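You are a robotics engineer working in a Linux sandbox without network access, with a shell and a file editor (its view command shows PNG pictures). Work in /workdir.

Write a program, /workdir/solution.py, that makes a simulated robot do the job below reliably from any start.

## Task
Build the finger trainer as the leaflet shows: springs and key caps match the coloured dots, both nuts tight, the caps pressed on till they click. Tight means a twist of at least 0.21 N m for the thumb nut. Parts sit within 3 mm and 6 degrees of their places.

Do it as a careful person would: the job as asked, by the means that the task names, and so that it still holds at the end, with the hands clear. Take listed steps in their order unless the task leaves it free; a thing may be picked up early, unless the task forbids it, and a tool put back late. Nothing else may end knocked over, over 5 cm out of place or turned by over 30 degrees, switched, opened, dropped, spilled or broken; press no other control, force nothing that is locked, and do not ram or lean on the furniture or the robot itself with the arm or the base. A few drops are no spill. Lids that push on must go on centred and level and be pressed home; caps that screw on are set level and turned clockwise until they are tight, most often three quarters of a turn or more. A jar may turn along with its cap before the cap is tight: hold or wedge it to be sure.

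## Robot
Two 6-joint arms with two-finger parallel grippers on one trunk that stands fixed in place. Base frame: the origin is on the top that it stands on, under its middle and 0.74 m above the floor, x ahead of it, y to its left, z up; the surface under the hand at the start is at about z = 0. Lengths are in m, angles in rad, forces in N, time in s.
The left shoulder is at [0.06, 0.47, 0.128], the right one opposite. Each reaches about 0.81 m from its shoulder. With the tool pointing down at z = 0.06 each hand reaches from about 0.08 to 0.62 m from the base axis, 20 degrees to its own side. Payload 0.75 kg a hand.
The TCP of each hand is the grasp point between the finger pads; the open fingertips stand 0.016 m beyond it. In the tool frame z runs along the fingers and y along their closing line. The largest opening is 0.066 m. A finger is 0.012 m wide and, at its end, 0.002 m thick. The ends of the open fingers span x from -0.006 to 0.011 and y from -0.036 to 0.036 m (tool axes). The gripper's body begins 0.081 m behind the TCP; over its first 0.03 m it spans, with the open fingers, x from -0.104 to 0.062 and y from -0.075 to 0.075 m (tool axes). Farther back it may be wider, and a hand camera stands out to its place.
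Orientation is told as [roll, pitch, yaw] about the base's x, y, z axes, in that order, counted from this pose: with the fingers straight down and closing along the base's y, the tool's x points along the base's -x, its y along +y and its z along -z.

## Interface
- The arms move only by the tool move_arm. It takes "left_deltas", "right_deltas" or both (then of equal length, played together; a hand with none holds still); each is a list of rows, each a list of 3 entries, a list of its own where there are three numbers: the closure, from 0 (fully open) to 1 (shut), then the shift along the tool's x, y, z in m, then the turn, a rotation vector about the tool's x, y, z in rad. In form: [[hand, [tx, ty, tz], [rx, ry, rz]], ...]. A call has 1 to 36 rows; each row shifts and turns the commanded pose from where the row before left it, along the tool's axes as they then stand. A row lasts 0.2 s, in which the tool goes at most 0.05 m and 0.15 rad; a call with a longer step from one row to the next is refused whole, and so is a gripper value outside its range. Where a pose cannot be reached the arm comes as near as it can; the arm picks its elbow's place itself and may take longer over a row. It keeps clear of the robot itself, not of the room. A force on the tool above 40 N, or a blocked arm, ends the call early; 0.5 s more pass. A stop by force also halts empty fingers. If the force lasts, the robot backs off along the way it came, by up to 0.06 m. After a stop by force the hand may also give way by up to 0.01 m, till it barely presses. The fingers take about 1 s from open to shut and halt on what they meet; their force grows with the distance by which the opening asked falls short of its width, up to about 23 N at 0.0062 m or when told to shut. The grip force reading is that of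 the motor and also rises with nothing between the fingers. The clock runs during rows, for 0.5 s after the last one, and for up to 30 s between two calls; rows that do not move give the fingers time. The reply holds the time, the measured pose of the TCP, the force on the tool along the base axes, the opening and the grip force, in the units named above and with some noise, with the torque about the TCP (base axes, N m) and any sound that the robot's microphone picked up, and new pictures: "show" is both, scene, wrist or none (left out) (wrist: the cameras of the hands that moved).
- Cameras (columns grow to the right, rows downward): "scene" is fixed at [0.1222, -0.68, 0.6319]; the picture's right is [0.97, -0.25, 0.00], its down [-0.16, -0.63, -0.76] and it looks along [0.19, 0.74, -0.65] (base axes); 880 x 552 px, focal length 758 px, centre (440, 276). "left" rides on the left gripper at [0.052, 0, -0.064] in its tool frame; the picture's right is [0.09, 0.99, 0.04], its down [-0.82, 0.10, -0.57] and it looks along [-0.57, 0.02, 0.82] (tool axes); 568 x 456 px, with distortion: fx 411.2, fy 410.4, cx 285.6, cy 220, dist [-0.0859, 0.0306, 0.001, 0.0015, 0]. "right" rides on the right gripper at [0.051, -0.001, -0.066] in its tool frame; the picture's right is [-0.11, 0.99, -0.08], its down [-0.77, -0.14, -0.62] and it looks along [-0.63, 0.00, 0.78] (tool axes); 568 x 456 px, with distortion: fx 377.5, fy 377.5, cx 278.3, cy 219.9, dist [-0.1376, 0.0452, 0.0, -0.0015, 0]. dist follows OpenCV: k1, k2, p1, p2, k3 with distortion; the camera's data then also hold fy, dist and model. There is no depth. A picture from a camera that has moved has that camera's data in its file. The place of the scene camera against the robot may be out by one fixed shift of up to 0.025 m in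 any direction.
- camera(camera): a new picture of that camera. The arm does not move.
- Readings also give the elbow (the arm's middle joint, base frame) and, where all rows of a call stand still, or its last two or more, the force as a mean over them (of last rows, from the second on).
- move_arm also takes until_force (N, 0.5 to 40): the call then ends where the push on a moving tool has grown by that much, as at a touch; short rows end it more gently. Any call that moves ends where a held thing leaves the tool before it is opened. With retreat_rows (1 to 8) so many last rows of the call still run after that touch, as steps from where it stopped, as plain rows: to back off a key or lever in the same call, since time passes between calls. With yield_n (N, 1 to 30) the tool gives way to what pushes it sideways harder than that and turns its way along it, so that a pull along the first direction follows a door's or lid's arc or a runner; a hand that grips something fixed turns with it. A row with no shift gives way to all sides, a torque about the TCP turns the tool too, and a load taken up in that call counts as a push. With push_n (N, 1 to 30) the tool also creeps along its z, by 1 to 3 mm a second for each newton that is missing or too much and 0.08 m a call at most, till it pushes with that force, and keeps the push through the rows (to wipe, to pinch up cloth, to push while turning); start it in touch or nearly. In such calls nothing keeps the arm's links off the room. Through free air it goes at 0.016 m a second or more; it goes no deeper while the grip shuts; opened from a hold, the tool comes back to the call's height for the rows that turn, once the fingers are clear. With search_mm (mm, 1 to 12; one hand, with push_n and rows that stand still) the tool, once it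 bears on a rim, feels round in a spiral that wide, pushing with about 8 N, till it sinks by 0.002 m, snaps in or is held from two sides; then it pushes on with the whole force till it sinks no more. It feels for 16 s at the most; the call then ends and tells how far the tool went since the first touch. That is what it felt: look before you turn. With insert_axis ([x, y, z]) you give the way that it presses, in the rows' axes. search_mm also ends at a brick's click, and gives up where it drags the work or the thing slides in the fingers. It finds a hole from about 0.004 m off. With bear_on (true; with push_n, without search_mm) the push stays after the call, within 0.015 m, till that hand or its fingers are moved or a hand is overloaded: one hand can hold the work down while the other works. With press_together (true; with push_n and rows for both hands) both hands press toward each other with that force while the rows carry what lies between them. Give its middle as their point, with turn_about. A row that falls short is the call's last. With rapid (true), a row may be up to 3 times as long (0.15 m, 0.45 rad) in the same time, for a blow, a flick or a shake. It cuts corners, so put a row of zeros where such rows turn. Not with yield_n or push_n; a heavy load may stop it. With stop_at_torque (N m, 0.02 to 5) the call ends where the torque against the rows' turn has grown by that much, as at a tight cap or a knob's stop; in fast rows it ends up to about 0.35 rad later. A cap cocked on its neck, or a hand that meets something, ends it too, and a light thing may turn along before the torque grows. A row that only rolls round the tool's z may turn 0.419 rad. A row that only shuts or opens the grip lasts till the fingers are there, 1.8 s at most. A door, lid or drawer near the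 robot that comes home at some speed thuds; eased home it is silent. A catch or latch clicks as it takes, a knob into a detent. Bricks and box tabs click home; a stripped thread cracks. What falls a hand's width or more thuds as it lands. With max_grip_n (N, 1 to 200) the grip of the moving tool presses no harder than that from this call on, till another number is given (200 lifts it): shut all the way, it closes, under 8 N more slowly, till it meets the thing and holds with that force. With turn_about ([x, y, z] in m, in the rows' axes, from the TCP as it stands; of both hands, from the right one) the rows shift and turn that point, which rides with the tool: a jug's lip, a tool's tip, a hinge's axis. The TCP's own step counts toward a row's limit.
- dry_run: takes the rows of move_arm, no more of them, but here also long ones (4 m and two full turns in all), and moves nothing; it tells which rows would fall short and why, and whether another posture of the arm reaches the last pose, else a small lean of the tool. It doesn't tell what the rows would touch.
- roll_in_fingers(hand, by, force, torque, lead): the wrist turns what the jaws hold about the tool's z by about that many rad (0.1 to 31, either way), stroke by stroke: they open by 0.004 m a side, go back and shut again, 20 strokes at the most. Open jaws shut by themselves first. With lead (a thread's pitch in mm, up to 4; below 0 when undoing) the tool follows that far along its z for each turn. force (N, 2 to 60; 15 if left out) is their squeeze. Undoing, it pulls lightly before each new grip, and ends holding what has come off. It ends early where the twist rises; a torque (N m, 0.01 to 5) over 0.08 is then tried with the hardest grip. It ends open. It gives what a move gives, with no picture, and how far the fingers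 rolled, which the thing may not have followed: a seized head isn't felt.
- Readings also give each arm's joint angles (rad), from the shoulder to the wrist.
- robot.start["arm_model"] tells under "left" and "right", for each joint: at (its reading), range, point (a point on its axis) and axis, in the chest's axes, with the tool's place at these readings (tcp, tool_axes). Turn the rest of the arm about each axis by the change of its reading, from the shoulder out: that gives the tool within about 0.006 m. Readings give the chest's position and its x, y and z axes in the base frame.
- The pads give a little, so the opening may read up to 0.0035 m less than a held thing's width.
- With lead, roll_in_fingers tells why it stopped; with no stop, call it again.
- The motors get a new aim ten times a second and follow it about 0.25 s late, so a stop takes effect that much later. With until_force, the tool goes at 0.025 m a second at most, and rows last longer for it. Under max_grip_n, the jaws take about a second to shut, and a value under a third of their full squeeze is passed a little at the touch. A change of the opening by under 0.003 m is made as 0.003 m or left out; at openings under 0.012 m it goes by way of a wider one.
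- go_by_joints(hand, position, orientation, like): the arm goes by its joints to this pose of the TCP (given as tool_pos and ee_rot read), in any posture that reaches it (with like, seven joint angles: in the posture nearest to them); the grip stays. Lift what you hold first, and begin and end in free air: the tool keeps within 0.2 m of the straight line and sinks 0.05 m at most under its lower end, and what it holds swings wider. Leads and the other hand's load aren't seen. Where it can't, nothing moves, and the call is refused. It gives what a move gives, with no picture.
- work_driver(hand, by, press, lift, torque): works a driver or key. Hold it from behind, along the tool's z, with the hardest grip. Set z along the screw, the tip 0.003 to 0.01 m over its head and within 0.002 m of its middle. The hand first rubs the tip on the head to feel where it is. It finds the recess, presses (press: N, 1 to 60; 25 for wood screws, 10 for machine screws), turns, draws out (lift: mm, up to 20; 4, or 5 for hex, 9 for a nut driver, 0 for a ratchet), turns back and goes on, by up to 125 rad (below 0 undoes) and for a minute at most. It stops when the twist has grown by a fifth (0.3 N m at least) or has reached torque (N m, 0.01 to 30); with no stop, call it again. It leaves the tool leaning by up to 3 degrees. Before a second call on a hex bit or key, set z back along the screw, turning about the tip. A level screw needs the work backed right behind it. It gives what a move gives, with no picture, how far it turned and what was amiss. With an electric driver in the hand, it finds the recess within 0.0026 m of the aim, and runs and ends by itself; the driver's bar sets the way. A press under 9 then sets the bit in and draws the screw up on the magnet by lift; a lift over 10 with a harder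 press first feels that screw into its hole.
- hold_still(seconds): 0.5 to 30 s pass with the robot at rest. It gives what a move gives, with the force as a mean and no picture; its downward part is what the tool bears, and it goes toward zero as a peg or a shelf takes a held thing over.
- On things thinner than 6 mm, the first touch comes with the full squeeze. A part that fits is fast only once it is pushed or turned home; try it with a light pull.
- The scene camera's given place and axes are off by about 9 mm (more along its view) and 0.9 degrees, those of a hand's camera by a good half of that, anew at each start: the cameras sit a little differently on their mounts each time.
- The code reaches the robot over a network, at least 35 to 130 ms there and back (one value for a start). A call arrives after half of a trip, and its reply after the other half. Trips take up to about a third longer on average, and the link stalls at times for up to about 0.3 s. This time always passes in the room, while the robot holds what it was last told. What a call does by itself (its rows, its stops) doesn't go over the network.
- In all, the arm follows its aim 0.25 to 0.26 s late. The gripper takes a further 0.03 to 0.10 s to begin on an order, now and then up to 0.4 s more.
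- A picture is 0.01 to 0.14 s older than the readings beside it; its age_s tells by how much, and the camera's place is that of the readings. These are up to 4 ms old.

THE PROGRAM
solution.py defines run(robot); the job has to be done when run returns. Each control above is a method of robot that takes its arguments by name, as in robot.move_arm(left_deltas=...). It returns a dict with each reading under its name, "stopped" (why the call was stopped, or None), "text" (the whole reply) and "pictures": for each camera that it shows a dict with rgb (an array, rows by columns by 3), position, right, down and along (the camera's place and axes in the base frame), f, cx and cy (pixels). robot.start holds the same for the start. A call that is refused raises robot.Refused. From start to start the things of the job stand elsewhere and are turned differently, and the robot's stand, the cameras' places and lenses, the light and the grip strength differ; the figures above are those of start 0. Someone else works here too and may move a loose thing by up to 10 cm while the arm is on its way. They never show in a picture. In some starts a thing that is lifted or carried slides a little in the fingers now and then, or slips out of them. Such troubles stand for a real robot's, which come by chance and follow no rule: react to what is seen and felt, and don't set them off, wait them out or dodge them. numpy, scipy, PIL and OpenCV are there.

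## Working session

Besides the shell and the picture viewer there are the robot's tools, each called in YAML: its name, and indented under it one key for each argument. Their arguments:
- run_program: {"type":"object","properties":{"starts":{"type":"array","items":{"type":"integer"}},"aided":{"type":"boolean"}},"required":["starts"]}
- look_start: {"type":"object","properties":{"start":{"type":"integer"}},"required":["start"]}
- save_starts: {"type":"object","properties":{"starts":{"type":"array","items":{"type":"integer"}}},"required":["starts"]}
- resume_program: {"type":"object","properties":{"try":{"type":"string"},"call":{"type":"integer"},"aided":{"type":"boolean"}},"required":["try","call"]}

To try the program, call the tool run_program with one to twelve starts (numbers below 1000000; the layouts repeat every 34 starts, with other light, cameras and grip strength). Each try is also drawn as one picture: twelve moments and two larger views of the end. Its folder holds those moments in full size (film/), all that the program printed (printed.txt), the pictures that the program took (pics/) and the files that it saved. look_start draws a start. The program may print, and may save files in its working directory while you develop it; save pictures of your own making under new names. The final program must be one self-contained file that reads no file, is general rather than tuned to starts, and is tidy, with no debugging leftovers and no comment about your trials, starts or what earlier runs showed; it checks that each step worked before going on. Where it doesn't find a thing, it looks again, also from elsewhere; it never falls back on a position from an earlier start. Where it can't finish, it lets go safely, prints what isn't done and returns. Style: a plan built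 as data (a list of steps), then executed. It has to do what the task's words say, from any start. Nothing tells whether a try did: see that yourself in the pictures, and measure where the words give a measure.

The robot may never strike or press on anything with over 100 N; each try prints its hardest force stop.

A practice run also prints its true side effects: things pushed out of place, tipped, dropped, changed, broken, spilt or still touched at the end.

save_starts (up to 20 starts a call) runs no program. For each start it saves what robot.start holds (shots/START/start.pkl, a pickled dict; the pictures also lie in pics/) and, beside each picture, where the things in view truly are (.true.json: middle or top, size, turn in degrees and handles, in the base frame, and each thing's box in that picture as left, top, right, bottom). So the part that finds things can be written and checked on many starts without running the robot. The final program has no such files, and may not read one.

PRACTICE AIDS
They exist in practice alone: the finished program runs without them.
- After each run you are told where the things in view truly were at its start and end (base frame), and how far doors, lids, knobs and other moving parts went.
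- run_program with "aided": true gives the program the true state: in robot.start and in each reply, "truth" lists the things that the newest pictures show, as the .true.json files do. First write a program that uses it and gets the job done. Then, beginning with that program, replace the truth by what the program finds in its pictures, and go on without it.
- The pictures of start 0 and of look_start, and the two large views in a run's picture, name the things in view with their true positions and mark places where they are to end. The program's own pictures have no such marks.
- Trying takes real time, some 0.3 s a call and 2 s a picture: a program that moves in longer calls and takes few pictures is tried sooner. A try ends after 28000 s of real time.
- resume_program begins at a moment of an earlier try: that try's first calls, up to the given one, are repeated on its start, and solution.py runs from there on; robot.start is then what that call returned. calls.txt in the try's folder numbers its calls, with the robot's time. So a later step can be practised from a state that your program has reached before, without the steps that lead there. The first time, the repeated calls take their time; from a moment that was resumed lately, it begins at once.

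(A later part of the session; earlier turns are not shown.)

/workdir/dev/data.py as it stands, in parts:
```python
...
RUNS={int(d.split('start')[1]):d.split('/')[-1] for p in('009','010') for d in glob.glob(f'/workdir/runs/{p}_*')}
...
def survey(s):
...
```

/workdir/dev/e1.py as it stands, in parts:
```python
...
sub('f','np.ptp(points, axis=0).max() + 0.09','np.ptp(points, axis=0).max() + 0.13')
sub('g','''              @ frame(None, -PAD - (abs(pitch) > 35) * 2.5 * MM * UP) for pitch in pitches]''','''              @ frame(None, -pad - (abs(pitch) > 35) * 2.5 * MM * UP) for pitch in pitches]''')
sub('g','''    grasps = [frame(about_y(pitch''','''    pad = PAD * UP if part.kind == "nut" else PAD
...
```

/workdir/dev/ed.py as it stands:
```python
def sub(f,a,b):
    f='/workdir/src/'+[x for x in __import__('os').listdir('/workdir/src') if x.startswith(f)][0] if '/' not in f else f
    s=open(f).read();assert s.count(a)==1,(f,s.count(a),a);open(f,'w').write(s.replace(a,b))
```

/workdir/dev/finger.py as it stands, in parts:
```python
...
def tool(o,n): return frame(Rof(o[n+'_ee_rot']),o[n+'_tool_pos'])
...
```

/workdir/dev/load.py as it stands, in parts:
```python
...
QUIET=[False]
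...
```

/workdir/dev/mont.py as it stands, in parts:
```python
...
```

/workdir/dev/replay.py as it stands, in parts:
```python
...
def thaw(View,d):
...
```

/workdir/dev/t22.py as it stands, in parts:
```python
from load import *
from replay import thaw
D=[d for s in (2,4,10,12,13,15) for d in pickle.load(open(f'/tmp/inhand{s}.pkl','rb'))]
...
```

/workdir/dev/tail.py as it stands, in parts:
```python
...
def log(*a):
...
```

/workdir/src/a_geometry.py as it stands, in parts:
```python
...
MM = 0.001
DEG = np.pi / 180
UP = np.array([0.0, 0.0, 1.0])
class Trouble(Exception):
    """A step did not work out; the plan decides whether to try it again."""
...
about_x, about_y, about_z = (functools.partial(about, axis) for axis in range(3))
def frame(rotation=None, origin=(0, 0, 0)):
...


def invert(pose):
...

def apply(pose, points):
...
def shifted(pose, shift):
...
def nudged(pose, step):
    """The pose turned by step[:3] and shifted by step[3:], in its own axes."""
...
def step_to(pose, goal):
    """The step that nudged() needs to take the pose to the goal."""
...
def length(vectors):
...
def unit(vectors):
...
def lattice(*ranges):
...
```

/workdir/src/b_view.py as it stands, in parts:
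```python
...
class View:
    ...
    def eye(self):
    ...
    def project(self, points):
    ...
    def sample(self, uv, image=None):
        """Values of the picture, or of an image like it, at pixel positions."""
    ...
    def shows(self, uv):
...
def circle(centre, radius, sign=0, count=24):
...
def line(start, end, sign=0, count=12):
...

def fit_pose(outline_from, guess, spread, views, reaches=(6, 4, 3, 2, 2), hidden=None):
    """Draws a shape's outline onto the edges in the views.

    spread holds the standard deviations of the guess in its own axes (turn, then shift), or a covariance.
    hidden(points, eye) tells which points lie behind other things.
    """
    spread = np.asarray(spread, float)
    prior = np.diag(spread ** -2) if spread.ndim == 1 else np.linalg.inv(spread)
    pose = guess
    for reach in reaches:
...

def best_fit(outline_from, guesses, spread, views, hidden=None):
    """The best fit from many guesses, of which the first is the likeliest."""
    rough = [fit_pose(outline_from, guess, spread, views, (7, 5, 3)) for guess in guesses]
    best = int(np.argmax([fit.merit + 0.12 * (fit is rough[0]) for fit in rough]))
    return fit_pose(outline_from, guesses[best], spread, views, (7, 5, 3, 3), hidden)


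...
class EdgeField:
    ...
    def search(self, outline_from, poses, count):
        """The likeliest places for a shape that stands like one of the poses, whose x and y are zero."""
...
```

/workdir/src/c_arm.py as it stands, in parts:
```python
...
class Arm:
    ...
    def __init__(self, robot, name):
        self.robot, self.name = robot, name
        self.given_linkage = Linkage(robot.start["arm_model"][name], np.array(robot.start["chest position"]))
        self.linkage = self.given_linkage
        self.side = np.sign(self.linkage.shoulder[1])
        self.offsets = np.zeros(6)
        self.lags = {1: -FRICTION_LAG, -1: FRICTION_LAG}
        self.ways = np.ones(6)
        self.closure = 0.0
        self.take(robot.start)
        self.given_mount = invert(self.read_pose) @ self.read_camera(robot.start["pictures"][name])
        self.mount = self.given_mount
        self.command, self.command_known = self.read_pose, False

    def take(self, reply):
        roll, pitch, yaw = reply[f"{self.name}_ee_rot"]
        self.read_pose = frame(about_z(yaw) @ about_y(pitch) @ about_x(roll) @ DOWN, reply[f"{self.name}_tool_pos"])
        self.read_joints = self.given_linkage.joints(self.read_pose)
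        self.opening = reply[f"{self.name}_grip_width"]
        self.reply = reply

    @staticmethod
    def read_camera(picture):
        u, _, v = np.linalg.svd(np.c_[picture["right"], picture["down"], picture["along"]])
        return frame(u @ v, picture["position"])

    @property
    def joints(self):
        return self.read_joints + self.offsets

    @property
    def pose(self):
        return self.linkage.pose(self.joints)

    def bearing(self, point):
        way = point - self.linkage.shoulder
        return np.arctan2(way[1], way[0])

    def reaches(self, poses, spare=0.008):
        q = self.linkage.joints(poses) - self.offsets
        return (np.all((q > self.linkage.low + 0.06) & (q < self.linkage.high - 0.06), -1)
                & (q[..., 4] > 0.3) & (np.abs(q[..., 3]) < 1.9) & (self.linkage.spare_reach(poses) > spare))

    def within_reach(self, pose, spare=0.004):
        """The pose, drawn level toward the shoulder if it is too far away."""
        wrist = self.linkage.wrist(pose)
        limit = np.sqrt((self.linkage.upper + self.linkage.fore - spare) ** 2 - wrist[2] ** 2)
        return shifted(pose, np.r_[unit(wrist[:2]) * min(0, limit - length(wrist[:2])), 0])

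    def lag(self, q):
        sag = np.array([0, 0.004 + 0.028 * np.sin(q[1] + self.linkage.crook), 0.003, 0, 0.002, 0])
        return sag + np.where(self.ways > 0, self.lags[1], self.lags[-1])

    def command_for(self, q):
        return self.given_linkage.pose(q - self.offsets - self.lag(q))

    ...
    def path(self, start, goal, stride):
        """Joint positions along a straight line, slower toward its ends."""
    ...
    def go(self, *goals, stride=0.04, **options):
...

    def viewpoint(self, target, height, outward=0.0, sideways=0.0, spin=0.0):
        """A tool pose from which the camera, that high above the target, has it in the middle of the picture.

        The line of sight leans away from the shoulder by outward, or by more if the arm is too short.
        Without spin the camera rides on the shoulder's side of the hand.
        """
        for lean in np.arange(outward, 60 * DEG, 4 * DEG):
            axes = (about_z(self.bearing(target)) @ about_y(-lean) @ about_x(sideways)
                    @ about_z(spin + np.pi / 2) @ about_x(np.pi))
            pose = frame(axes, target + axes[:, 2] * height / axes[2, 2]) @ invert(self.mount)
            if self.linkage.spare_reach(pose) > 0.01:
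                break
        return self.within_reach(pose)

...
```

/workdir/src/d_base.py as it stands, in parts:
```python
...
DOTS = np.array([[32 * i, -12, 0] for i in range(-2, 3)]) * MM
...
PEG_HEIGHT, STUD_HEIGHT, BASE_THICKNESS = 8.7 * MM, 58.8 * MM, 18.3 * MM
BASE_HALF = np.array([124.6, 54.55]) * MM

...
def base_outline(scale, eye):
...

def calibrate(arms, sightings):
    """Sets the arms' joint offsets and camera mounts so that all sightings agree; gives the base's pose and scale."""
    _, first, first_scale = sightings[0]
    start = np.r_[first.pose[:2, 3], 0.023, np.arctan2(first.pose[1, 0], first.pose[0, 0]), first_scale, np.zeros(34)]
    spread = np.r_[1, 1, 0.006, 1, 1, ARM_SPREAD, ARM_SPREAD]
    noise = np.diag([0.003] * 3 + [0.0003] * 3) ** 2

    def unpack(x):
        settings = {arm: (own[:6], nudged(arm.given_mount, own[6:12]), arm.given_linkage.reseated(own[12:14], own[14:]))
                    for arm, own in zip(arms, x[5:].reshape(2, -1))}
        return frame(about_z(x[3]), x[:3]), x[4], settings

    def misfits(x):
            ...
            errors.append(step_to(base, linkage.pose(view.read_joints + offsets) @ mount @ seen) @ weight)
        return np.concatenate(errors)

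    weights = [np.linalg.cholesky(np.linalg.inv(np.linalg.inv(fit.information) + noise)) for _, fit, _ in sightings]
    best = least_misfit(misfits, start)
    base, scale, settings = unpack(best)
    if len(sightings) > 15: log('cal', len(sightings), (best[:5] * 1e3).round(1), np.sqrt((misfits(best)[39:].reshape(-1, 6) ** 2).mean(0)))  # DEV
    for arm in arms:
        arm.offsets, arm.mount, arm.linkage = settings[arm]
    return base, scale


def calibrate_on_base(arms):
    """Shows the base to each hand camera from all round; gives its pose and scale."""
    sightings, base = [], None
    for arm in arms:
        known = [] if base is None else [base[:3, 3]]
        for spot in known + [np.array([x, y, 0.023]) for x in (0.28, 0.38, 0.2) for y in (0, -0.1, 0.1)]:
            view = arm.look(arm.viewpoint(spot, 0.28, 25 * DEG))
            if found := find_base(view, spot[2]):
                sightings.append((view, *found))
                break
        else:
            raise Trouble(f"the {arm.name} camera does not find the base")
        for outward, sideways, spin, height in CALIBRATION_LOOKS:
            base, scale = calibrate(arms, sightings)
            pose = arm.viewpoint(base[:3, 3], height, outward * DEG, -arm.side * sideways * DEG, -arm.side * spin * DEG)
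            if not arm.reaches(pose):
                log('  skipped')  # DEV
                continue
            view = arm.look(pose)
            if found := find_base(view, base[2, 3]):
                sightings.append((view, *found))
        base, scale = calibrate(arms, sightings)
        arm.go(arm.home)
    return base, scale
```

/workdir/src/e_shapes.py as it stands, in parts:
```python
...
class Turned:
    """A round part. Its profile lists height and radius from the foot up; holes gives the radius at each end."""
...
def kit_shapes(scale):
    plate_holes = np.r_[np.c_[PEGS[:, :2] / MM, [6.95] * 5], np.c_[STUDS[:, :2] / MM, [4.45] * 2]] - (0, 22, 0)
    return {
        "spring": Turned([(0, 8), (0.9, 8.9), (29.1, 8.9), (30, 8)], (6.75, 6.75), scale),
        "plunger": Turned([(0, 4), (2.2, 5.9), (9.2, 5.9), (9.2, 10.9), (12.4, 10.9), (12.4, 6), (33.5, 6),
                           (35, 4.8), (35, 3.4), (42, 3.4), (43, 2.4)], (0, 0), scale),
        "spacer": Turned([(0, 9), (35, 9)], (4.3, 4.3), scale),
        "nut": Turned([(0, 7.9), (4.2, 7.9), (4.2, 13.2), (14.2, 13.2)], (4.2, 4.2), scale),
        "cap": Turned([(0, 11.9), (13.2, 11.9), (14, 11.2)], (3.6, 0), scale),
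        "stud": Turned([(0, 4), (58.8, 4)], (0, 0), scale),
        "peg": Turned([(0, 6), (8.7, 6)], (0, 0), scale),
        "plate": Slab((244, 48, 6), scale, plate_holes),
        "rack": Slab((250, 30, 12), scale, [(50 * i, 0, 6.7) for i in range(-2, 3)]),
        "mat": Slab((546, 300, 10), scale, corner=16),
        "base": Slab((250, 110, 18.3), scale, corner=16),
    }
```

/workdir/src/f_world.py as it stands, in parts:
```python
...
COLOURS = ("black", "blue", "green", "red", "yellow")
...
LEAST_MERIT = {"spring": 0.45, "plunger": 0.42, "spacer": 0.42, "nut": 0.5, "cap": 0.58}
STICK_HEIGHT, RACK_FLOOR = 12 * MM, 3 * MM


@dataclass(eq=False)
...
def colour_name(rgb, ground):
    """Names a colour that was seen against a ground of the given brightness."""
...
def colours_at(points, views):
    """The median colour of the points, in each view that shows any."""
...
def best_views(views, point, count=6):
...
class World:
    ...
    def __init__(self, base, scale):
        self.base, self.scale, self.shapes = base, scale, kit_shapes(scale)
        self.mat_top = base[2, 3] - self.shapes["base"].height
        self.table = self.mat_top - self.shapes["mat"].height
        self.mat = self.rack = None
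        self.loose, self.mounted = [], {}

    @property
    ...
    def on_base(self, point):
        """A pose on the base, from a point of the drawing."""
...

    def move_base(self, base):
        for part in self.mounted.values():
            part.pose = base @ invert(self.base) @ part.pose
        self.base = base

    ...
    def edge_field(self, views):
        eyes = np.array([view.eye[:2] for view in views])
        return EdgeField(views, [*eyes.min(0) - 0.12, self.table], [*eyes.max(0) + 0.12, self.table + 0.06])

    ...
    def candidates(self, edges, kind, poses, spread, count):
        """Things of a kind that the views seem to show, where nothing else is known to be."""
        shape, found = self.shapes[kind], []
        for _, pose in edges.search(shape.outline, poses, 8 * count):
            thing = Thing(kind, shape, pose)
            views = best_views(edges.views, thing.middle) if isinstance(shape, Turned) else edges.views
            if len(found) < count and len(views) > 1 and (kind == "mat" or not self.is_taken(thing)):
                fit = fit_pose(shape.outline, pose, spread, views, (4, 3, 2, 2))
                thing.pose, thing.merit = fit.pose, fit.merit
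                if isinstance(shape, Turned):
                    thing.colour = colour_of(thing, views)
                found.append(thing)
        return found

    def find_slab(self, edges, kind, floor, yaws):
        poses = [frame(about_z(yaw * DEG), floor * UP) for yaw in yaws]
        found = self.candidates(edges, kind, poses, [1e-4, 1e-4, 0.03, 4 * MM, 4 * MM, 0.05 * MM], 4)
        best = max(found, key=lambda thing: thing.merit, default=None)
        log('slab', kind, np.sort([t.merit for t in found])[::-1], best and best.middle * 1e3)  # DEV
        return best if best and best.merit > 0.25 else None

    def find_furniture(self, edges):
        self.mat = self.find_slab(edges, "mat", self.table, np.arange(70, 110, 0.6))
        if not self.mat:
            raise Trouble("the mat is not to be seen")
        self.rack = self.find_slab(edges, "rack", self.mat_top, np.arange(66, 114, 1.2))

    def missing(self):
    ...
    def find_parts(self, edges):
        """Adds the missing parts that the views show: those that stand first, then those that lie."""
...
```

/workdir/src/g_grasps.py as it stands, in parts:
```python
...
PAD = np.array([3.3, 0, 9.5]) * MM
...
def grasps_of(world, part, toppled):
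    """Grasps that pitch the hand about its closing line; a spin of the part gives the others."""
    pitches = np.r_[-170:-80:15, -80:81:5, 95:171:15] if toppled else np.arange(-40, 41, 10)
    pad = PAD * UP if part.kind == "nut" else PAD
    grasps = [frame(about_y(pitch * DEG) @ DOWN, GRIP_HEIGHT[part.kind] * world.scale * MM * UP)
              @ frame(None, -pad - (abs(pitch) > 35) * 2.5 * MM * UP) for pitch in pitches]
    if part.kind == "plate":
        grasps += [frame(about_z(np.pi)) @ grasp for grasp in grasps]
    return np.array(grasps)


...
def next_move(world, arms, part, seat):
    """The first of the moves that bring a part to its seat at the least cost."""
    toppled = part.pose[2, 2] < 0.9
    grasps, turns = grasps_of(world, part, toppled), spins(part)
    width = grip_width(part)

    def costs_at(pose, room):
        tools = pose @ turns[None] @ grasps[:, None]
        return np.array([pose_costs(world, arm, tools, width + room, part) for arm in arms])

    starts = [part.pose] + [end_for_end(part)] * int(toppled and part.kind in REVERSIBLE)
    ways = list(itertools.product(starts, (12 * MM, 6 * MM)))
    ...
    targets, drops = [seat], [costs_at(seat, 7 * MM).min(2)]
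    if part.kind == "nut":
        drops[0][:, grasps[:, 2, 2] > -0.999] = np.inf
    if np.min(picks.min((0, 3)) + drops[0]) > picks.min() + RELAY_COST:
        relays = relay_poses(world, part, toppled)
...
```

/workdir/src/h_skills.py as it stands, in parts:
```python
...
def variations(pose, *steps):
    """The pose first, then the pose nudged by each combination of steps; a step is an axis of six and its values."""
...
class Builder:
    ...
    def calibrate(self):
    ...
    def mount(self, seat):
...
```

View /workdir/view/a.png

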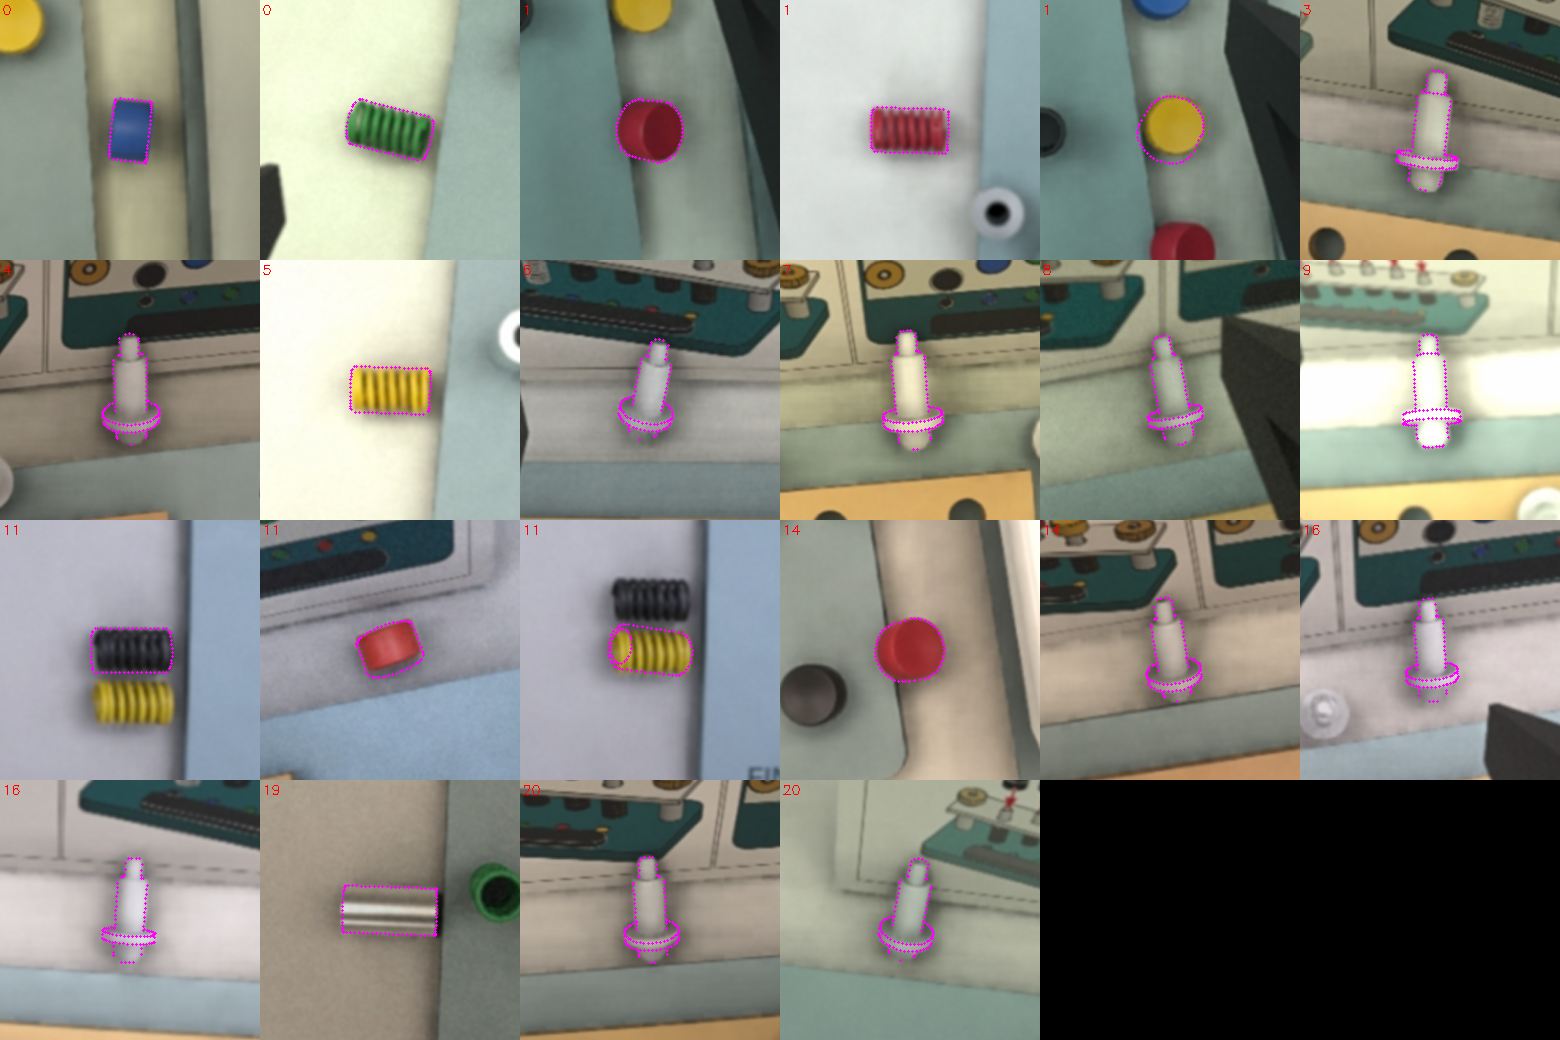

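```bash
cd /workdir/dev && sed -i 's/^from replay import thaw/from replay import thaw\nfrom load import _REC/' t22.py && python t22.py | sed 's/0\.\([0-9]\)/.\1/g; s/  */ /g'
```

```text
spring 2 59 true .4 got [-8.5 -.1 .9] [.55 .5 .5 .51 .35 .29 .34 .4 ]
spring 2 89 true .6 got [-2.5 -.2 .4] [.51 .46 .44 .35 .27 .33 .27 .27]
spring 2 121 true .4 got [-10. .3 -.4] [.61 .6 .3 .3 .3 .33 .32 .25]
spring 2 155 true 1.1 got [-8.8 -.2 1.5] [.5 .4 .38 .44 .42 .34 .34 .29]
spring 2 191 true .4 got [-3.3 .1 -.5] [.41 .41 .28 .28 .3 .28 .19 .16]
spring 4 60 true -1.1 got [0. .4 .1] [.56 .47 .24 .27 .33 .26 .31 .3 ]
spring 4 149 true .2 got [-12.5 .5 -.2] [.46 .46 .3 .31 .3 .27 .31 .28]
spring 4 179 true .2 got [-5.6 .5 .3] [.39 .42 .28 .28 .26 .31 .32 .24]
spring 4 211 true -.2 got [-1.5 .6 -.6] [.55 .57 .31 .33 .31 .26 .23 .26]
spring 4 242 true -.3 got [-9.9 .3 .7] [.41 .37 .37 .29 .28 .25 .24 .25]
spring 10 59 true .8 got [-1.5 .7 -1.1] [.46 .52 .31 .34 .26 .26 .32 .29]
spring 10 91 true .8 got [-6.9 .4 .2] [.47 .42 .47 .31 .34 .3 .32 .33]
spring 10 122 true -.8 got [-7.9 0. -.8] [.43 .4 .4 .24 .24 .24 .27 .26]
spring 10 156 true -.1 got [-.4 .5 -.6] [.56 .57 .32 .3 .28 .29 .27 .31]
spring 10 185 true -6.8 got [ 2.3 -0. -2.2] [.21 .34 .31 .22 .26 .27 .31 .31]
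spring 12 59 true .7 got [-1.9 .3 -.3] [.55 .55 .52 .49 .4 .35 .3 .33]
spring 12 91 true .9 got [-9.8 -.6 .3] [.49 .46 .43 .53 .48 .45 .47 .5 ]
spring 12 120 true .4 got [-9.4 -.5 .6] [.54 .49 .43 .47 .45 .47 .38 .39]
spring 12 151 true .3 got [-15.2 .3 .2] [.57 .47 .41 .29 .29 .32 .28 .27]
spring 12 183 true -.7 got [ 3.6 .5 -3.4] [.4 .46 .5 .27 .29 .32 .31 .3 ]
spring 13 59 true .8 got [ 1. .1 -0. ] [.43 .41 .4 .35 .26 .29 .28 .28]
spring 13 88 true 1.0 got [-4.3 .2 .3] [.5 .48 .43 .44 .25 .28 .24 .26]
spring 13 118 true 1.1 got [-3. .2 -0. ] [.5 .49 .39 .37 .32 .35 .26 .26]
spring 13 147 true .6 got [-12.5 .4 -.2] [.48 .43 .45 .25 .29 .28 .31 .28]
spring 13 264 true -.4 got [-.7 .2 -1. ] [.58 .59 .57 .34 .35 .37 .25 .3 ]
spring 15 59 true .3 got [-11.6 .1 -.3] [.55 .53 .46 .34 .31 .33 .31 .33]
spring 15 90 true .3 got [-7.1 .1 -.6] [.56 .57 .4 .27 .31 .33 .29 .38]
spring 15 121 true .4 got [-8.6 .3 -.2] [.49 .48 .33 .26 .29 .29 .29 .27]
spring 15 154 true .0 got [ 4.7 -.4 -0. ] [.55 .59 .51 .34 .27 .27 .3 .25]
spring 15 181 true .0 got [-13.2 -.4 .7] [.55 .52 .49 .46 .46 .4 .38 .36]
plunger 4 327 true -3.7 got [-1.8 .1 -1.1] [.46 .47 .47 .44 .41 .36 .43 .42]
plunger 10 226 true -1.9 got [-3.4 .1 -.3] [.66 .66 .65 .51 .53 .52 .49 .44]
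plunger 10 257 true -2.8 got [-4.9 -.1 -.7] [.27 .26 .26 .27 .3 .07 .06 .04]
plunger 12 249 true -2.3 got [ 1.9 .6 -2.2] [.33 .32 .38 .25 .24 .24 .11 .11]
plunger 12 312 true -2.7 got [-.3 -.1 -3.4] [.25 .44 .54 .52 .24 .23 .16 .17]
spacer 12 376 true 2.3 got [4.7 .1 .1] [.73 .72 .72 .27 .14 .13 .13 .09]
spacer 13 496 true 3.2 got [ .8 -0. .8] [.64 .65 .23 .16 .16 .16 .16 .15]
spacer 13 542 true -7.9 got [13.4 .3 -8.2] [.19 .21 .6 .63 .66 .67 .68 .68]
```

View /workdir/view/a.png

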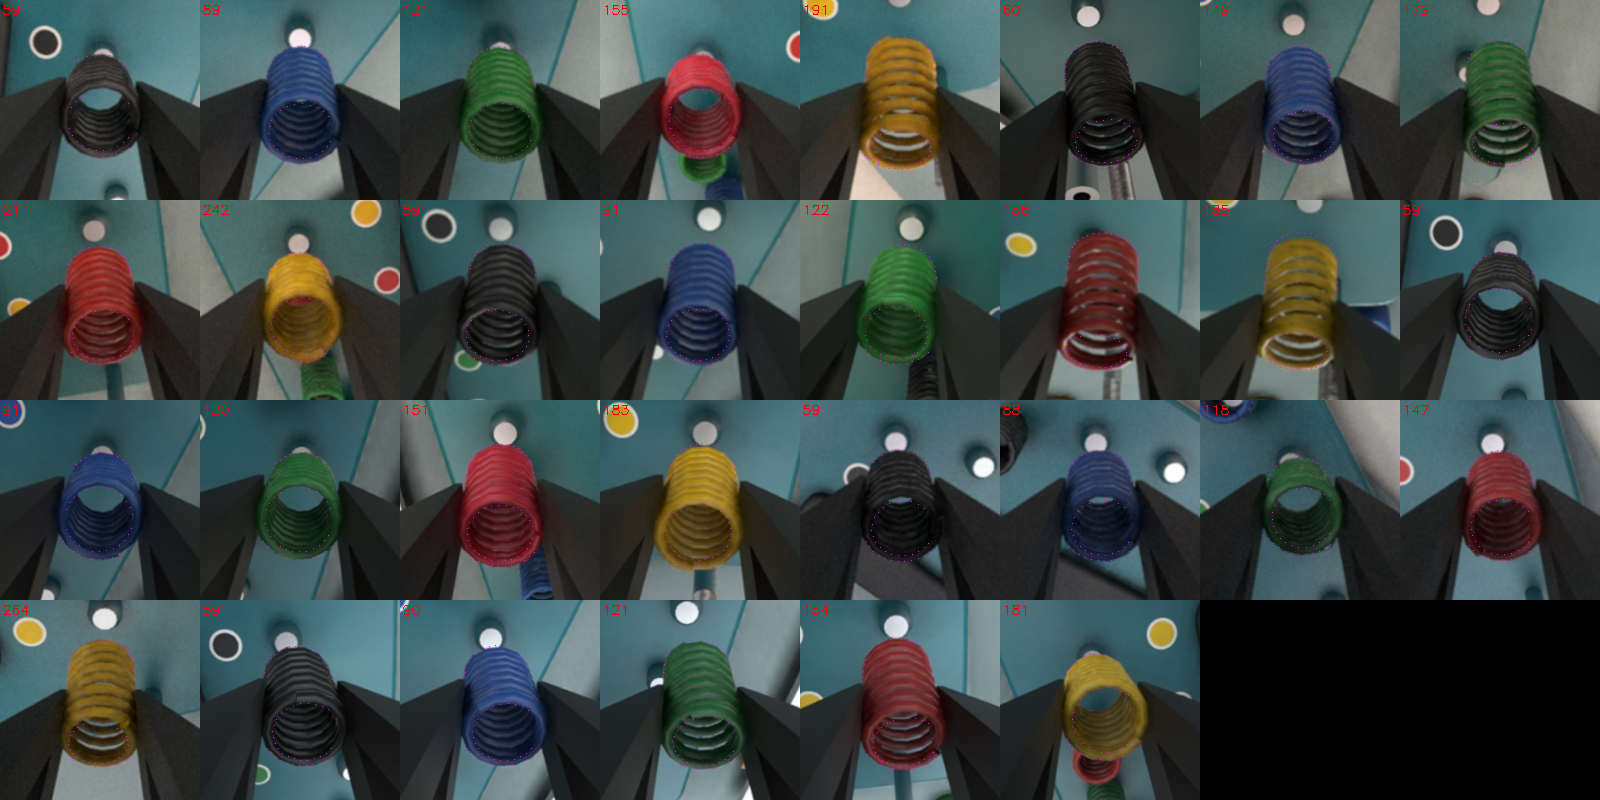

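```bash
cd /workdir/dev && cat > t23.py <<'E'
from load import *
from replay import thaw
D=[d for s in (2,4,10,12,13,15) for d in pickle.load(open(f'/tmp/inhand{s}.pkl','rb')) if d['kind']=='spring']
for c in range(5):
    res={}
    V=[(thaw(View,d['view']),d) for d in D[c::5]]
    for r in (8.6,8.8,9.0,9.2,9.4):
      for h in (6.4,6.6,6.8,7.0,7.2):
       for H in (29.2,30,30.8):
        m=[]
        for v,d in V:
            sh=Turned([(0,r-.9),(.9,r),(H-.9,r),(H,r-.9)],(h,h),d['scale']);p=v.pose@invert(d['mount'])@d['held']
            m.append(fit_pose(sh.outline,p,[.005,.005,.01,.4*MM,.4*MM,.3*MM],[v],(5,4,3,2)).support)
        res[r,h,H]=np.mean(m)
    print(COLOURS[c],[(k,round(float(res[k]),3)) for k in sorted(res,key=res.get)[::-1][:5]])
E
python t23.py; cd ..; for s in 2 4 10 12 13 15; do grep gripped runs/014_start$s/log.txt | head -5 | awk '{printf "%.1f ", ($4-$5)*1000}'; echo; done
```

```text
black [((9.0, 7.2, 29.2), 0.652), ((8.8, 7.2, 30), 0.647), ((9.0, 7.2, 30), 0.629), ((8.8, 7.2, 29.2), 0.623), ((9.0, 7.0, 29.2), 0.623)]
blue [((9.0, 7.2, 29.2), 0.63), ((8.8, 7.2, 30), 0.615), ((9.2, 7.2, 29.2), 0.608), ((8.8, 7.0, 30), 0.606), ((9.0, 7.0, 29.2), 0.585)]
green [((9.0, 7.0, 29.2), 0.59), ((8.8, 7.0, 29.2), 0.586), ((8.8, 7.2, 29.2), 0.585), ((9.0, 7.2, 29.2), 0.585), ((8.8, 6.8, 29.2), 0.562)]
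red [((9.0, 7.2, 29.2), 0.622), ((9.0, 7.0, 29.2), 0.618), ((8.8, 7.2, 29.2), 0.615), ((8.8, 7.2, 30), 0.61), ((8.8, 7.0, 29.2), 0.6)]
yellow [((8.8, 7.0, 29.2), 0.577), ((9.0, 7.0, 29.2), 0.566), ((9.2, 7.0, 29.2), 0.563), ((9.0, 7.2, 29.2), 0.561), ((8.8, 7.2, 29.2), 0.557)]
-0.8 -0.8 -0.5 -0.8 -0.8 
-0.7 -0.7 -0.7 -0.7 -0.7 
-0.8 -0.5 -0.5 -0.8 -0.8 
-0.4 -0.4 -0.4 -0.4 -0.7 
-0.8 -0.8 -0.8 -0.8 -0.8 
-1.0 -1.0 -0.7 -0.5 -0.5 
```

```bash
cd /workdir/dev && python - <<'E'
from ed import sub
sub('e','''    def outline(self, eye):
        closed = np.r_[[[0, 0]], self.profile, [[self.height, 0]]]
        rise, flare = unit(np.diff(closed, axis=0)).T
        pieces = []
''','''    def flanks(self, eye):
        pieces = []
        for (z0, z1, r), side in itertools.product(self.walls, (-1, 1)):
            if length(eye[:2]) > r + 0.2 * abs(eye[2]):
                spoke = about_z(side * np.arccos(r / length(eye[:2]))) @ unit(eye * (1, 1, 0)) * r
                count = int((z1 - z0) * length(unit(eye)[:2]) / (1.6 * MM))
                pieces.append(line(*[spoke + z0 * UP, spoke + z1 * UP][::side], count=count))
        return pieces

    def outline(self, eye):
        closed = np.r_[[[0, 0]], self.profile, [[self.height, 0]]]
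        rise, flare = unit(np.diff(closed, axis=0)).T
        pieces = self.flanks(eye)
''')
sub('e','''        for z0, z1, r in self.walls:
            if length(eye[:2]) > r + 0.2 * abs(eye[2]):
                for side in (-1, 1):
                    spoke = about_z(side * np.arccos(r / length(eye[:2]))) @ unit(eye * (1, 1, 0)) * r
                    count = int((z1 - z0) * length(unit(eye)[:2]) / (1.6 * MM))
                    pieces.append(line(*[spoke + z0 * UP, spoke + z1 * UP][::side], count=count))
''','')
sub('e','''class Slab:''','''class Coil(Turned):
    """A spring: a tube that ends in two rings of wire."""

    def outline(self, eye):
        wire, pieces = (self.radius - self.holes[0]) / 2, self.flanks(eye)
        for z, way in ((wire, -1), (self.height - wire, 1)):
            ring = circle(z * UP, self.radius - wire, count=34)
            sight = unit(eye - ring[:, :3])
            aside = np.pad(way * wire * unit(np.cross(ring[:, 3:6], sight)), ((0, 0), (0, 4)))
            near, facing = np.sum(sight[:, :2] * ring[:, :2], 1) > 0, way * sight[:, 2].mean()
            pieces += [(ring + aside)[(~near & (facing > 0)) | (facing > 0.3)],
                       (ring - aside)[(near & (facing <= 0)) | (facing > 0.3)]]
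        return np.concatenate(pieces)


class Slab:''')
E
cat > t23.py <<'E'
from load import *
from replay import thaw
D=[d for s in (2,4,10,12,13,15) for d in pickle.load(open(f'/tmp/inhand{s}.pkl','rb')) if d['kind']=='spring']
tot=collections.Counter()
for c in range(5):
    res={}
    V=[(thaw(View,d['view']),d) for d in D[c::5]]
    for r in (8.8,9.0,9.2):
      for w in (.7,.85,1,1.15):
       for H in (29.5,30,30.5):
        m=[]
        for v,d in V:
            sh=Coil([(0,r-w),(w,r),(H-w,r),(H,r-w)],(r-2*w,)*2,d['scale']);p=v.pose@invert(d['mount'])@d['held']
            m.append(fit_pose(sh.outline,p,[.005,.005,.01,.4*MM,.4*MM,.3*MM],[v],(5,4,3,2)).support)
        res[r,w,H]=np.mean(m);tot[r,w,H]+=np.mean(m)/5
    print(COLOURS[c],[(k,round(float(res[k]),3)) for k in sorted(res,key=res.get)[::-1][:5]])
print(tot.most_common(4))
E
python t23.py
```

```text
black [((8.8, 0.7, 29.5), 0.619), ((9.0, 0.85, 29.5), 0.611), ((9.0, 0.7, 29.5), 0.611), ((8.8, 0.85, 29.5), 0.606), ((8.8, 0.85, 30), 0.606)]
blue [((8.8, 1.15, 29.5), 0.592), ((8.8, 0.7, 29.5), 0.578), ((9.0, 1.15, 29.5), 0.568), ((9.0, 0.7, 29.5), 0.567), ((8.8, 0.7, 30), 0.564)]
green [((8.8, 1.15, 29.5), 0.559), ((9.0, 1.15, 29.5), 0.553), ((8.8, 1.15, 30), 0.54), ((8.8, 0.7, 29.5), 0.536), ((8.8, 1, 29.5), 0.53)]
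red [((8.8, 0.7, 29.5), 0.61), ((9.0, 0.85, 29.5), 0.591), ((9.0, 1.15, 29.5), 0.581), ((8.8, 1.15, 29.5), 0.577), ((9.0, 0.7, 29.5), 0.573)]
yellow [((8.8, 0.7, 29.5), 0.535), ((9.0, 1, 29.5), 0.532), ((8.8, 0.85, 29.5), 0.531), ((9.0, 0.85, 29.5), 0.531), ((9.0, 0.7, 29.5), 0.526)]
[((8.8, 0.7, 29.5), np.float64(0.5755181798301953)), ((8.8, 1.15, 29.5), np.float64(0.5684744017612696)), ((9.0, 1.15, 29.5), np.float64(0.5625092126535626)), ((9.0, 0.85, 29.5), np.float64(0.5604780185225126))]
```

```bash
cd /workdir/dev && python - <<'E'
from ed import sub
s=open('/workdir/src/e_shapes.py').read()
a=s.index('class Coil');b=s.index('class Slab')
open('/workdir/src/e_shapes.py','w').write(s[:a]+s[b:])
sub('e','(29.1, 8.9), (30, 8)], (6.75, 6.75)','(28.7, 8.9), (29.6, 8)], (7.1, 7.1)')
E
cat > t22.py <<'E'
from load import *
from replay import thaw
from load import _REC
D=[d for s in (2,4,10,12,13,15) for d in pickle.load(open(f'/tmp/inhand{s}.pkl','rb'))]
for d in D[int(sys.argv[1])::2]:
    kind=d['kind'];t0=time.time()
    v=thaw(View,d['view']);sh=kit_shapes(d['scale'])[kind];tool=v.pose@invert(d['mount']);p=tool@d['held']
    zt=step_to(d['held'],d['last'])[5]*1e3-d['landed'][2]
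    G=[s@shifted(d['held'],-PAD) for s in variations(tool@frame(None,PAD),(1,np.arange(-2,3)*.12),(3,np.arange(-3,4)*1.7*MM),(5,np.arange(-1,5)*2.2*MM))]
    F=[fit_pose(sh.outline,g,[.01,.02,.01,.5*MM,.5*MM,.7*MM],[v],(5,3,3)) for g in G]
    b=int(np.argmax([f.merit for f in F]));st=step_to(p,F[b].pose)*1e3
    if F[b].merit>F[0].merit+.04 or F[0].merit<.48: print(kind,d['s'],d['n'],'true %.1f'%zt,'got',st[[1,3,5]].round(1),'%.2f %.2f'%(F[0].merit,F[b].merit),'%.1fs'%(time.time()-t0))
E
./par t22.py | sort
```

```text
plunger 10 257 true -2.8 got [-8.8  2.8 -3.8] 0.30 0.64 1.5s
plunger 10 358 true -1.2 got [118.9  -1.8  -0.7] 0.45 0.48 1.6s
plunger 12 249 true -2.3 got [ 4.8  1.2 -3.5] 0.37 0.60 1.4s
plunger 12 283 true -0.2 got [133.9   0.8  -5. ] 0.57 0.62 1.5s
plunger 12 312 true -2.7 got [ 4.   0.4 -3.7] 0.26 0.59 1.5s
plunger 13 310 true 0.2 got [107.7   0.5  -3.5] 0.48 0.48 1.5s
plunger 13 417 true -0.2 got [113.3  -2.8   1.4] 0.43 0.48 1.5s
plunger 2 229 true 0.0 got [-17.2  -0.7   1.9] 0.45 0.50 1.3s
plunger 2 260 true -0.1 got [-2.7  0.7 -0.5] 0.54 0.61 1.4s
plunger 2 289 true 1.2 got [ 4.1 -0.5  0.2] 0.47 0.47 1.4s
plunger 4 284 true -1.2 got [28.7  0.2 -1.2] 0.46 0.48 1.5s
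plunger 4 327 true -3.7 got [101.   -1.8 -10.7] 0.46 0.62 1.1s
spacer 10 458 true 0.3 got [-20.6   0.7   0.2] 0.71 0.80 0.9s
spacer 13 542 true -7.9 got [16.1  0.3 -8.3] 0.22 0.69 0.8s
spring 10 185 true -6.8 got [-240.4    1.     0.8] 0.37 0.68 1.0s
spring 10 59 true 0.8 got [-75.9   1.1   0.5] 0.59 0.66 0.9s
spring 12 91 true 0.9 got [-14.1  -0.7   0.8] 0.55 0.61 0.9s
spring 15 121 true 0.4 got [-119.6   -0.     2.8] 0.64 0.72 0.9s
spring 15 154 true 0.0 got [-34.5  -1.2   2. ] 0.64 0.68 1.0s
spring 2 155 true 1.1 got [-3.1 -0.3  2.2] 0.57 0.62 0.9s
spring 2 191 true 0.4 got [-83.2   0.    1.3] 0.55 0.59 0.9s
spring 2 59 true 0.4 got [-4.7 -0.3  1.7] 0.60 0.65 0.9s
spring 2 89 true 0.6 got [-18.2  -0.7   2.2] 0.65 0.69 0.9s
```

```bash
cd /workdir && python - <<'E'
import pickle
R=pickle.load(open('runs/018_start15/rec.pkl','rb'))
print([k for k in R[111][2]], repr(R[111][2].get('heard')))
E
grep -h SOUND runs/*/log.txt | sed 's/^[^]]*]//' | sort | uniq -c
cp -r src /tmp/src_before
python - <<'E'
import sys;sys.path.insert(0,'dev')
from ed import sub
# ---- view
sub('b','''def best_fit(outline_from, guesses, spread, views, hidden=None):
    """The best fit from many guesses, of which the first is the likeliest."""
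    rough = [fit_pose(outline_from, guess, spread, views, (7, 5, 3)) for guess in guesses]
    best = int(np.argmax([fit.merit + 0.12 * (fit is rough[0]) for fit in rough]))
    return fit_pose(outline_from, guesses[best], spread, views, (7, 5, 3, 3), hidden)
''','''def variations(pose, pivot, *steps):
    """The pose, moved with the pivot's frame by each combination of steps; a step is one of six axes and its values."""
    moves = [[value * np.eye(6)[axis] for value in values] for axis, values in steps]
    return [nudged(pivot, np.sum(combination, 0)) @ invert(pivot) @ pose for combination in itertools.product(*moves)]


def best_fit(outline_from, guesses, spread, views):
    return max((fit_pose(outline_from, guess, spread, views, (5, 3, 3)) for guess in guesses), key=lambda fit: fit.merit)
''')
# ---- arm
sub('c','''        self.closure = 0.0
''','''        self.closure, self.clicks = 0.0, 0
''')
sub('c','''        self.reply = reply
''','''        self.clicks += any(sound in str(reply.get("heard")) for sound in ("snap", "click"))
        self.reply = reply
''')
sub('c','sideways=0.0, spin=0.0):','sideways=0.0, spin=0.0, heading=None):')
sub('c','''        The line of sight leans away from the shoulder by outward, or by more if the arm is too short.
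        Without spin the camera rides on the shoulder's side of the hand.
        """
''','''        The line of sight leans toward the heading by outward, or by more if the arm is too short. Unless
        it is given, the heading is away from the shoulder. Without spin the camera rides behind the hand.
        """
        heading = self.bearing(target) if heading is None else heading
''')
sub('c','axes = (about_z(self.bearing(target)) @','axes = (about_z(heading) @')
# ---- base
sub('d','''def calibrate(arms, sightings):
    """Sets the arms' joint offsets and camera mounts so that all sightings agree; gives the base's pose and scale."""''','''def calibrate(arms, sightings):
    """Sets the arms' joint offsets and camera mounts so that all sightings agree.

    Gives the base's pose and scale, and the disagreement that remains, in standard deviations.
    """''')
sub('d','''        arm.offsets, arm.mount, arm.linkage = settings[arm]
    return base, scale
''','''        arm.offsets, arm.mount, arm.linkage = settings[arm]
    return base, scale, np.abs(misfits(best)).mean()
''')
sub('d','''from all round; gives its pose and scale."""''','''from all round; gives its pose and scale, and the views."""''')
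sub('d','''            base, scale = calibrate(arms, sightings)
            pose =''','''            base, _, _ = calibrate(arms, sightings)
            pose =''')
sub('d','''        base, scale = calibrate(arms, sightings)
        arm.go(arm.home)
    return base, scale
''','''        base, scale, disagreement = calibrate(arms, sightings)
        log('disagreement', disagreement, len(sightings))  # DEV
        arm.go(arm.home)
        if disagreement > 2 or sum(view.arm is arm for view, _, _ in sightings) < 6:
            raise Trouble(f"the {arm.name} camera's views of the base do not agree")
    return base, scale, [view for view, _, _ in sightings]
''')
sub('d','''BASE_HALF =''','''PLATE_SEAT = np.array([0, 22, 35]) * MM
BASE_HALF =''')
# ---- world
sub('f','''        self.loose, self.mounted = [], {}
''','''        self.loose, self.mounted, self.fast, self.phantoms = [], {}, set(), []
''')
sub('f','''    def move_base(self, base):
''','''    @property
    def plate_is_on(self):
        return any(part.kind == "plate" for part in self.mounted.values())

    def outline(self, eye):
        """The base's outline, with the plate's once that is on."""
        plate = self.shapes["plate"].outline(eye) + np.pad(self.scale * PLATE_SEAT, (0, 4))
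        return np.concatenate([base_outline(self.scale, eye)] + [plate] * self.plate_is_on)

    def dot_colours(self, views):
        """The colour of each dot, in the order of the pegs."""
        votes = collections.Counter()
        for (index, dot), view in itertools.product(enumerate(DOTS), views):
            inside, ring = (colours_at(apply(self.on_base(dot), circle(0, radius * self.scale)[:, :3]), [view])[0]
                            for radius in (2 * MM, 5.6 * MM))
            votes[index, colour_name(inside, ring.max())] += 1
        log('dots', dict(votes))  # DEV
        return max(itertools.permutations(COLOURS), key=lambda order: sum(votes[pair] for pair in enumerate(order)))

    def move_base(self, base):
        base = nudged(self.base, step_to(self.base, base) * (0, 0, 1, 1, 1, 0))
''')
sub('f','self.table + 0.06])','self.table + 0.09])')
sub('f','''                thing.pose, thing.merit = fit.pose, fit.merit
''','''                thing.pose = fit.pose
                thing.merit = fit.merit - 0.12 * sum(phantom.kind == kind and length(phantom.middle - thing.middle) < 6 * MM
                                                     for phantom in self.phantoms)
''')
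sub('f','''    def find_furniture(self, edges):
        self.mat = self.find_slab(edges, "mat", self.table, np.arange(70, 110, 0.6))
        if not self.mat:
            raise Trouble("the mat is not to be seen")
        self.rack = self.find_slab(edges, "rack", self.mat_top, np.arange(66, 114, 1.2))
''','''    def find_base_again(self, edges):
        poses = [frame(about_z(yaw * DEG) @ self.base[:3, :3], self.base[2, 3] * UP) for yaw in np.arange(-60, 61, 1.5)]
        guesses = [self.base] + [pose for _, pose in edges.search(self.outline, poses, 3)]
        fit = max((fit_pose(self.outline, guess, LEVEL_SPREAD, best_views(edges.views, guess[:3, 3]), hidden=None)
                   for guess in guesses), key=lambda fit: fit.support)
        log('base again', step_to(self.base, fit.pose) * 1e3, fit.support)  # DEV
        if fit.support < 0.25:
            raise Trouble("the base is not to be seen")
        self.move_base(fit.pose)

    def is_still_there(self, thing, views):
        views = best_views(views, thing.middle)
        return fit_pose(thing.shape.outline, thing.pose, [0.01] * 3 + [1 * MM] * 3, views, (4, 3, 2, 2)).merit > 0.7 * thing.merit

    def update(self, views):
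        """Forgets what is no longer in its place, and looks for whatever is missing."""
        edges = self.edge_field(views)
        self.find_base_again(edges)
        self.loose = [part for part in self.loose if self.is_still_there(part, views)]
        self.mat = self.mat or self.find_slab(edges, "mat", self.table, np.arange(70, 110, 0.6))
        if not self.mat:
            raise Trouble("the mat is not to be seen")
        self.rack = None
        self.rack = self.find_slab(edges, "rack", self.mat_top, np.arange(54, 126, 1.2))
        self.find_parts(edges)
''')
sub('f','found = self.candidates(edges, kind, poses, [1e-4, 1e-4, 0.03, 4 * MM, 4 * MM, 0.05 * MM], 4)','found = self.candidates(edges, kind, poses, LEVEL_SPREAD, 4)')
sub('f','''STICK_HEIGHT, RACK_FLOOR = 12 * MM, 3 * MM
''','''STICK_HEIGHT, RACK_FLOOR = 12 * MM, 3 * MM
LEVEL_SPREAD = [1e-4, 1e-4, 0.03, 4 * MM, 4 * MM, 0.05 * MM]
''')
sub('f',', hidden=None)\n                   for guess',')\n                   for guess')
# ---- grasps
sub('g','''    pad = PAD * UP if part.kind == "nut" else PAD
''','')
sub('g','-pad - (abs','-PAD - (abs')
sub('g','''    if part.kind == "nut":
        drops[0][:, grasps[:, 2, 2] > -0.999] = np.inf
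''','''    sight = unit(apply(invert(arms[0].mount), PAD)) @ arms[0].mount[:3, :3].T
    drops[0] += 0.8 * (np.abs(grasps[:, 2, :3] @ sight) > np.cos(19 * DEG))  # seen end on, a slide would not show
''')
E
```

```text
['stopped', 'text', 'clock', 'left_tool_pos', 'left_ee_rot', 'left_ft_force', 'left_moment', 'left_grip_width', 'left_grasp_force', 'left_joint angles', 'left_elbow', 'right_tool_pos', 'right_ee_rot', 'right_ft_force', 'right_moment', 'right_grip_width', 'right_grasp_force', 'right_joint angles', 'right_elbow', "right joints allow a turn about the tool's z of", 'chest position', 'chest axes', 'heard', 'truth', 'pictures'] 'snap'
      1  SOUND heard: snap
```

```bash
cd /workdir/dev && python - <<'E'
from ed import sub
sub('g','sight = unit(apply(invert(arms[0].mount), PAD)) @ arms[0].mount[:3, :3].T','sight = unit(PAD - arms[0].mount[:3, 3])')
E
cat > t24.py <<'E'
from data import *
QUIET[0]=True;ims=[]
for s in sorted(RUNS):
    w=pickle.load(open(f'world{s}.pkl','rb'));pl=[p for p in w.loose if p.kind=='plate'][0]
    rel=lambda t:np.r_[apply(invert(w.mat.pose),t[:3,3])[:2]/w.scale*1e3,(np.degrees(step_to(w.mat.pose,t)[2])+90)%180-90].round(1)
    print(s,'plate',rel(pl.pose),'rack',rel(w.rack.pose),'base',rel(w.base))
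    if s in(0,3,5,9):
        arms,b,sc,V,C,T=survey(s);rows=[]
        for pose,z in((frame(w.mat.pose[:3,:3],pl.pose[:3,3]),0),(w.base,.008)):
            P=apply(pose,lattice(np.arange(-.06,.06,.0004),np.arange(-.14,.14,.0004),[z])[:,:,0][...,[1,0,2]]*sc)
            d=np.array([length(P-v.eye)+10*~v.shows(v.project(P)) for v in V]);I=np.array([v.sample(v.project(P)) for v in V])
            im=np.take_along_axis(I,d.argmin(0)[None,...,None],0)[0].astype(np.uint8).copy();im[::50,::4]=(255,0,255);im[::4,::50]=(255,0,255);rows.append(im)
        ims.append(np.hstack(rows))
cv2.imwrite('../view/a.png',np.vstack(ims)[...,::-1])
E
python t24.py
```

```text
0 plate [  2.3 -38.8  -6.9] rack [   3.2 -111.9   -0. ] base [ 3.5 73.6  0. ]
1 plate [ -1.9 -47.6   8. ] rack [   1.1 -111.9   -0.1] base [-12.4  76.3   3.2]
3 plate [  3.3 -45.9  -3.7] rack [   3.9 -111.5   -0.1] base [ 4.  74.1  0.1]
4 plate [ -4.5 -46.9  13.5] rack [  -3.5 -112.4    0. ] base [-3.6 73.4  0.1]
5 plate [  5.  -42.    2.7] rack [   2.5 -112.    -0. ] base [19.4 54.   3.4]
6 plate [  5.1 -38.4   1.6] rack [   3.  -111.8    0. ] base [ 3.1 74.1  0.1]
7 plate [ -1.  -46.3  -2.7] rack [   0.2 -111.7    0. ] base [-32.7  66.6   5.2]
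8 plate [  5.3 -40.5  -3.3] rack [   3.3 -111.4   -0.1] base [-19.8  67.6 -11.5]
9 plate [  0.2 -38.7   9.8] rack [   3.2 -112.    -0.2] base [ 3.2 73.5 -0. ]
11 plate [ -2.4 -45.3  -0.5] rack [  -3.5 -112.8   -0. ] base [ 4.5 65.2  4.2]
14 plate [ -1.4 -41.1   4.7] rack [  -2.7 -112.2    0. ] base [-3.  74.1  0.1]
16 plate [  1.4 -47.3  -1.8] rack [   4.3 -111.8    0. ] base [ 4.  73.7  0.1]
19 plate [  2.  -38.8  -4.5] rack [   3.1 -112.3   -0. ] base [ 2.8 73.7  0.1]
20 plate [  5.9 -41.1  -1.5] rack [   3.2 -111.8    0.1] base [ 1.4 65.4 -9.6]
```

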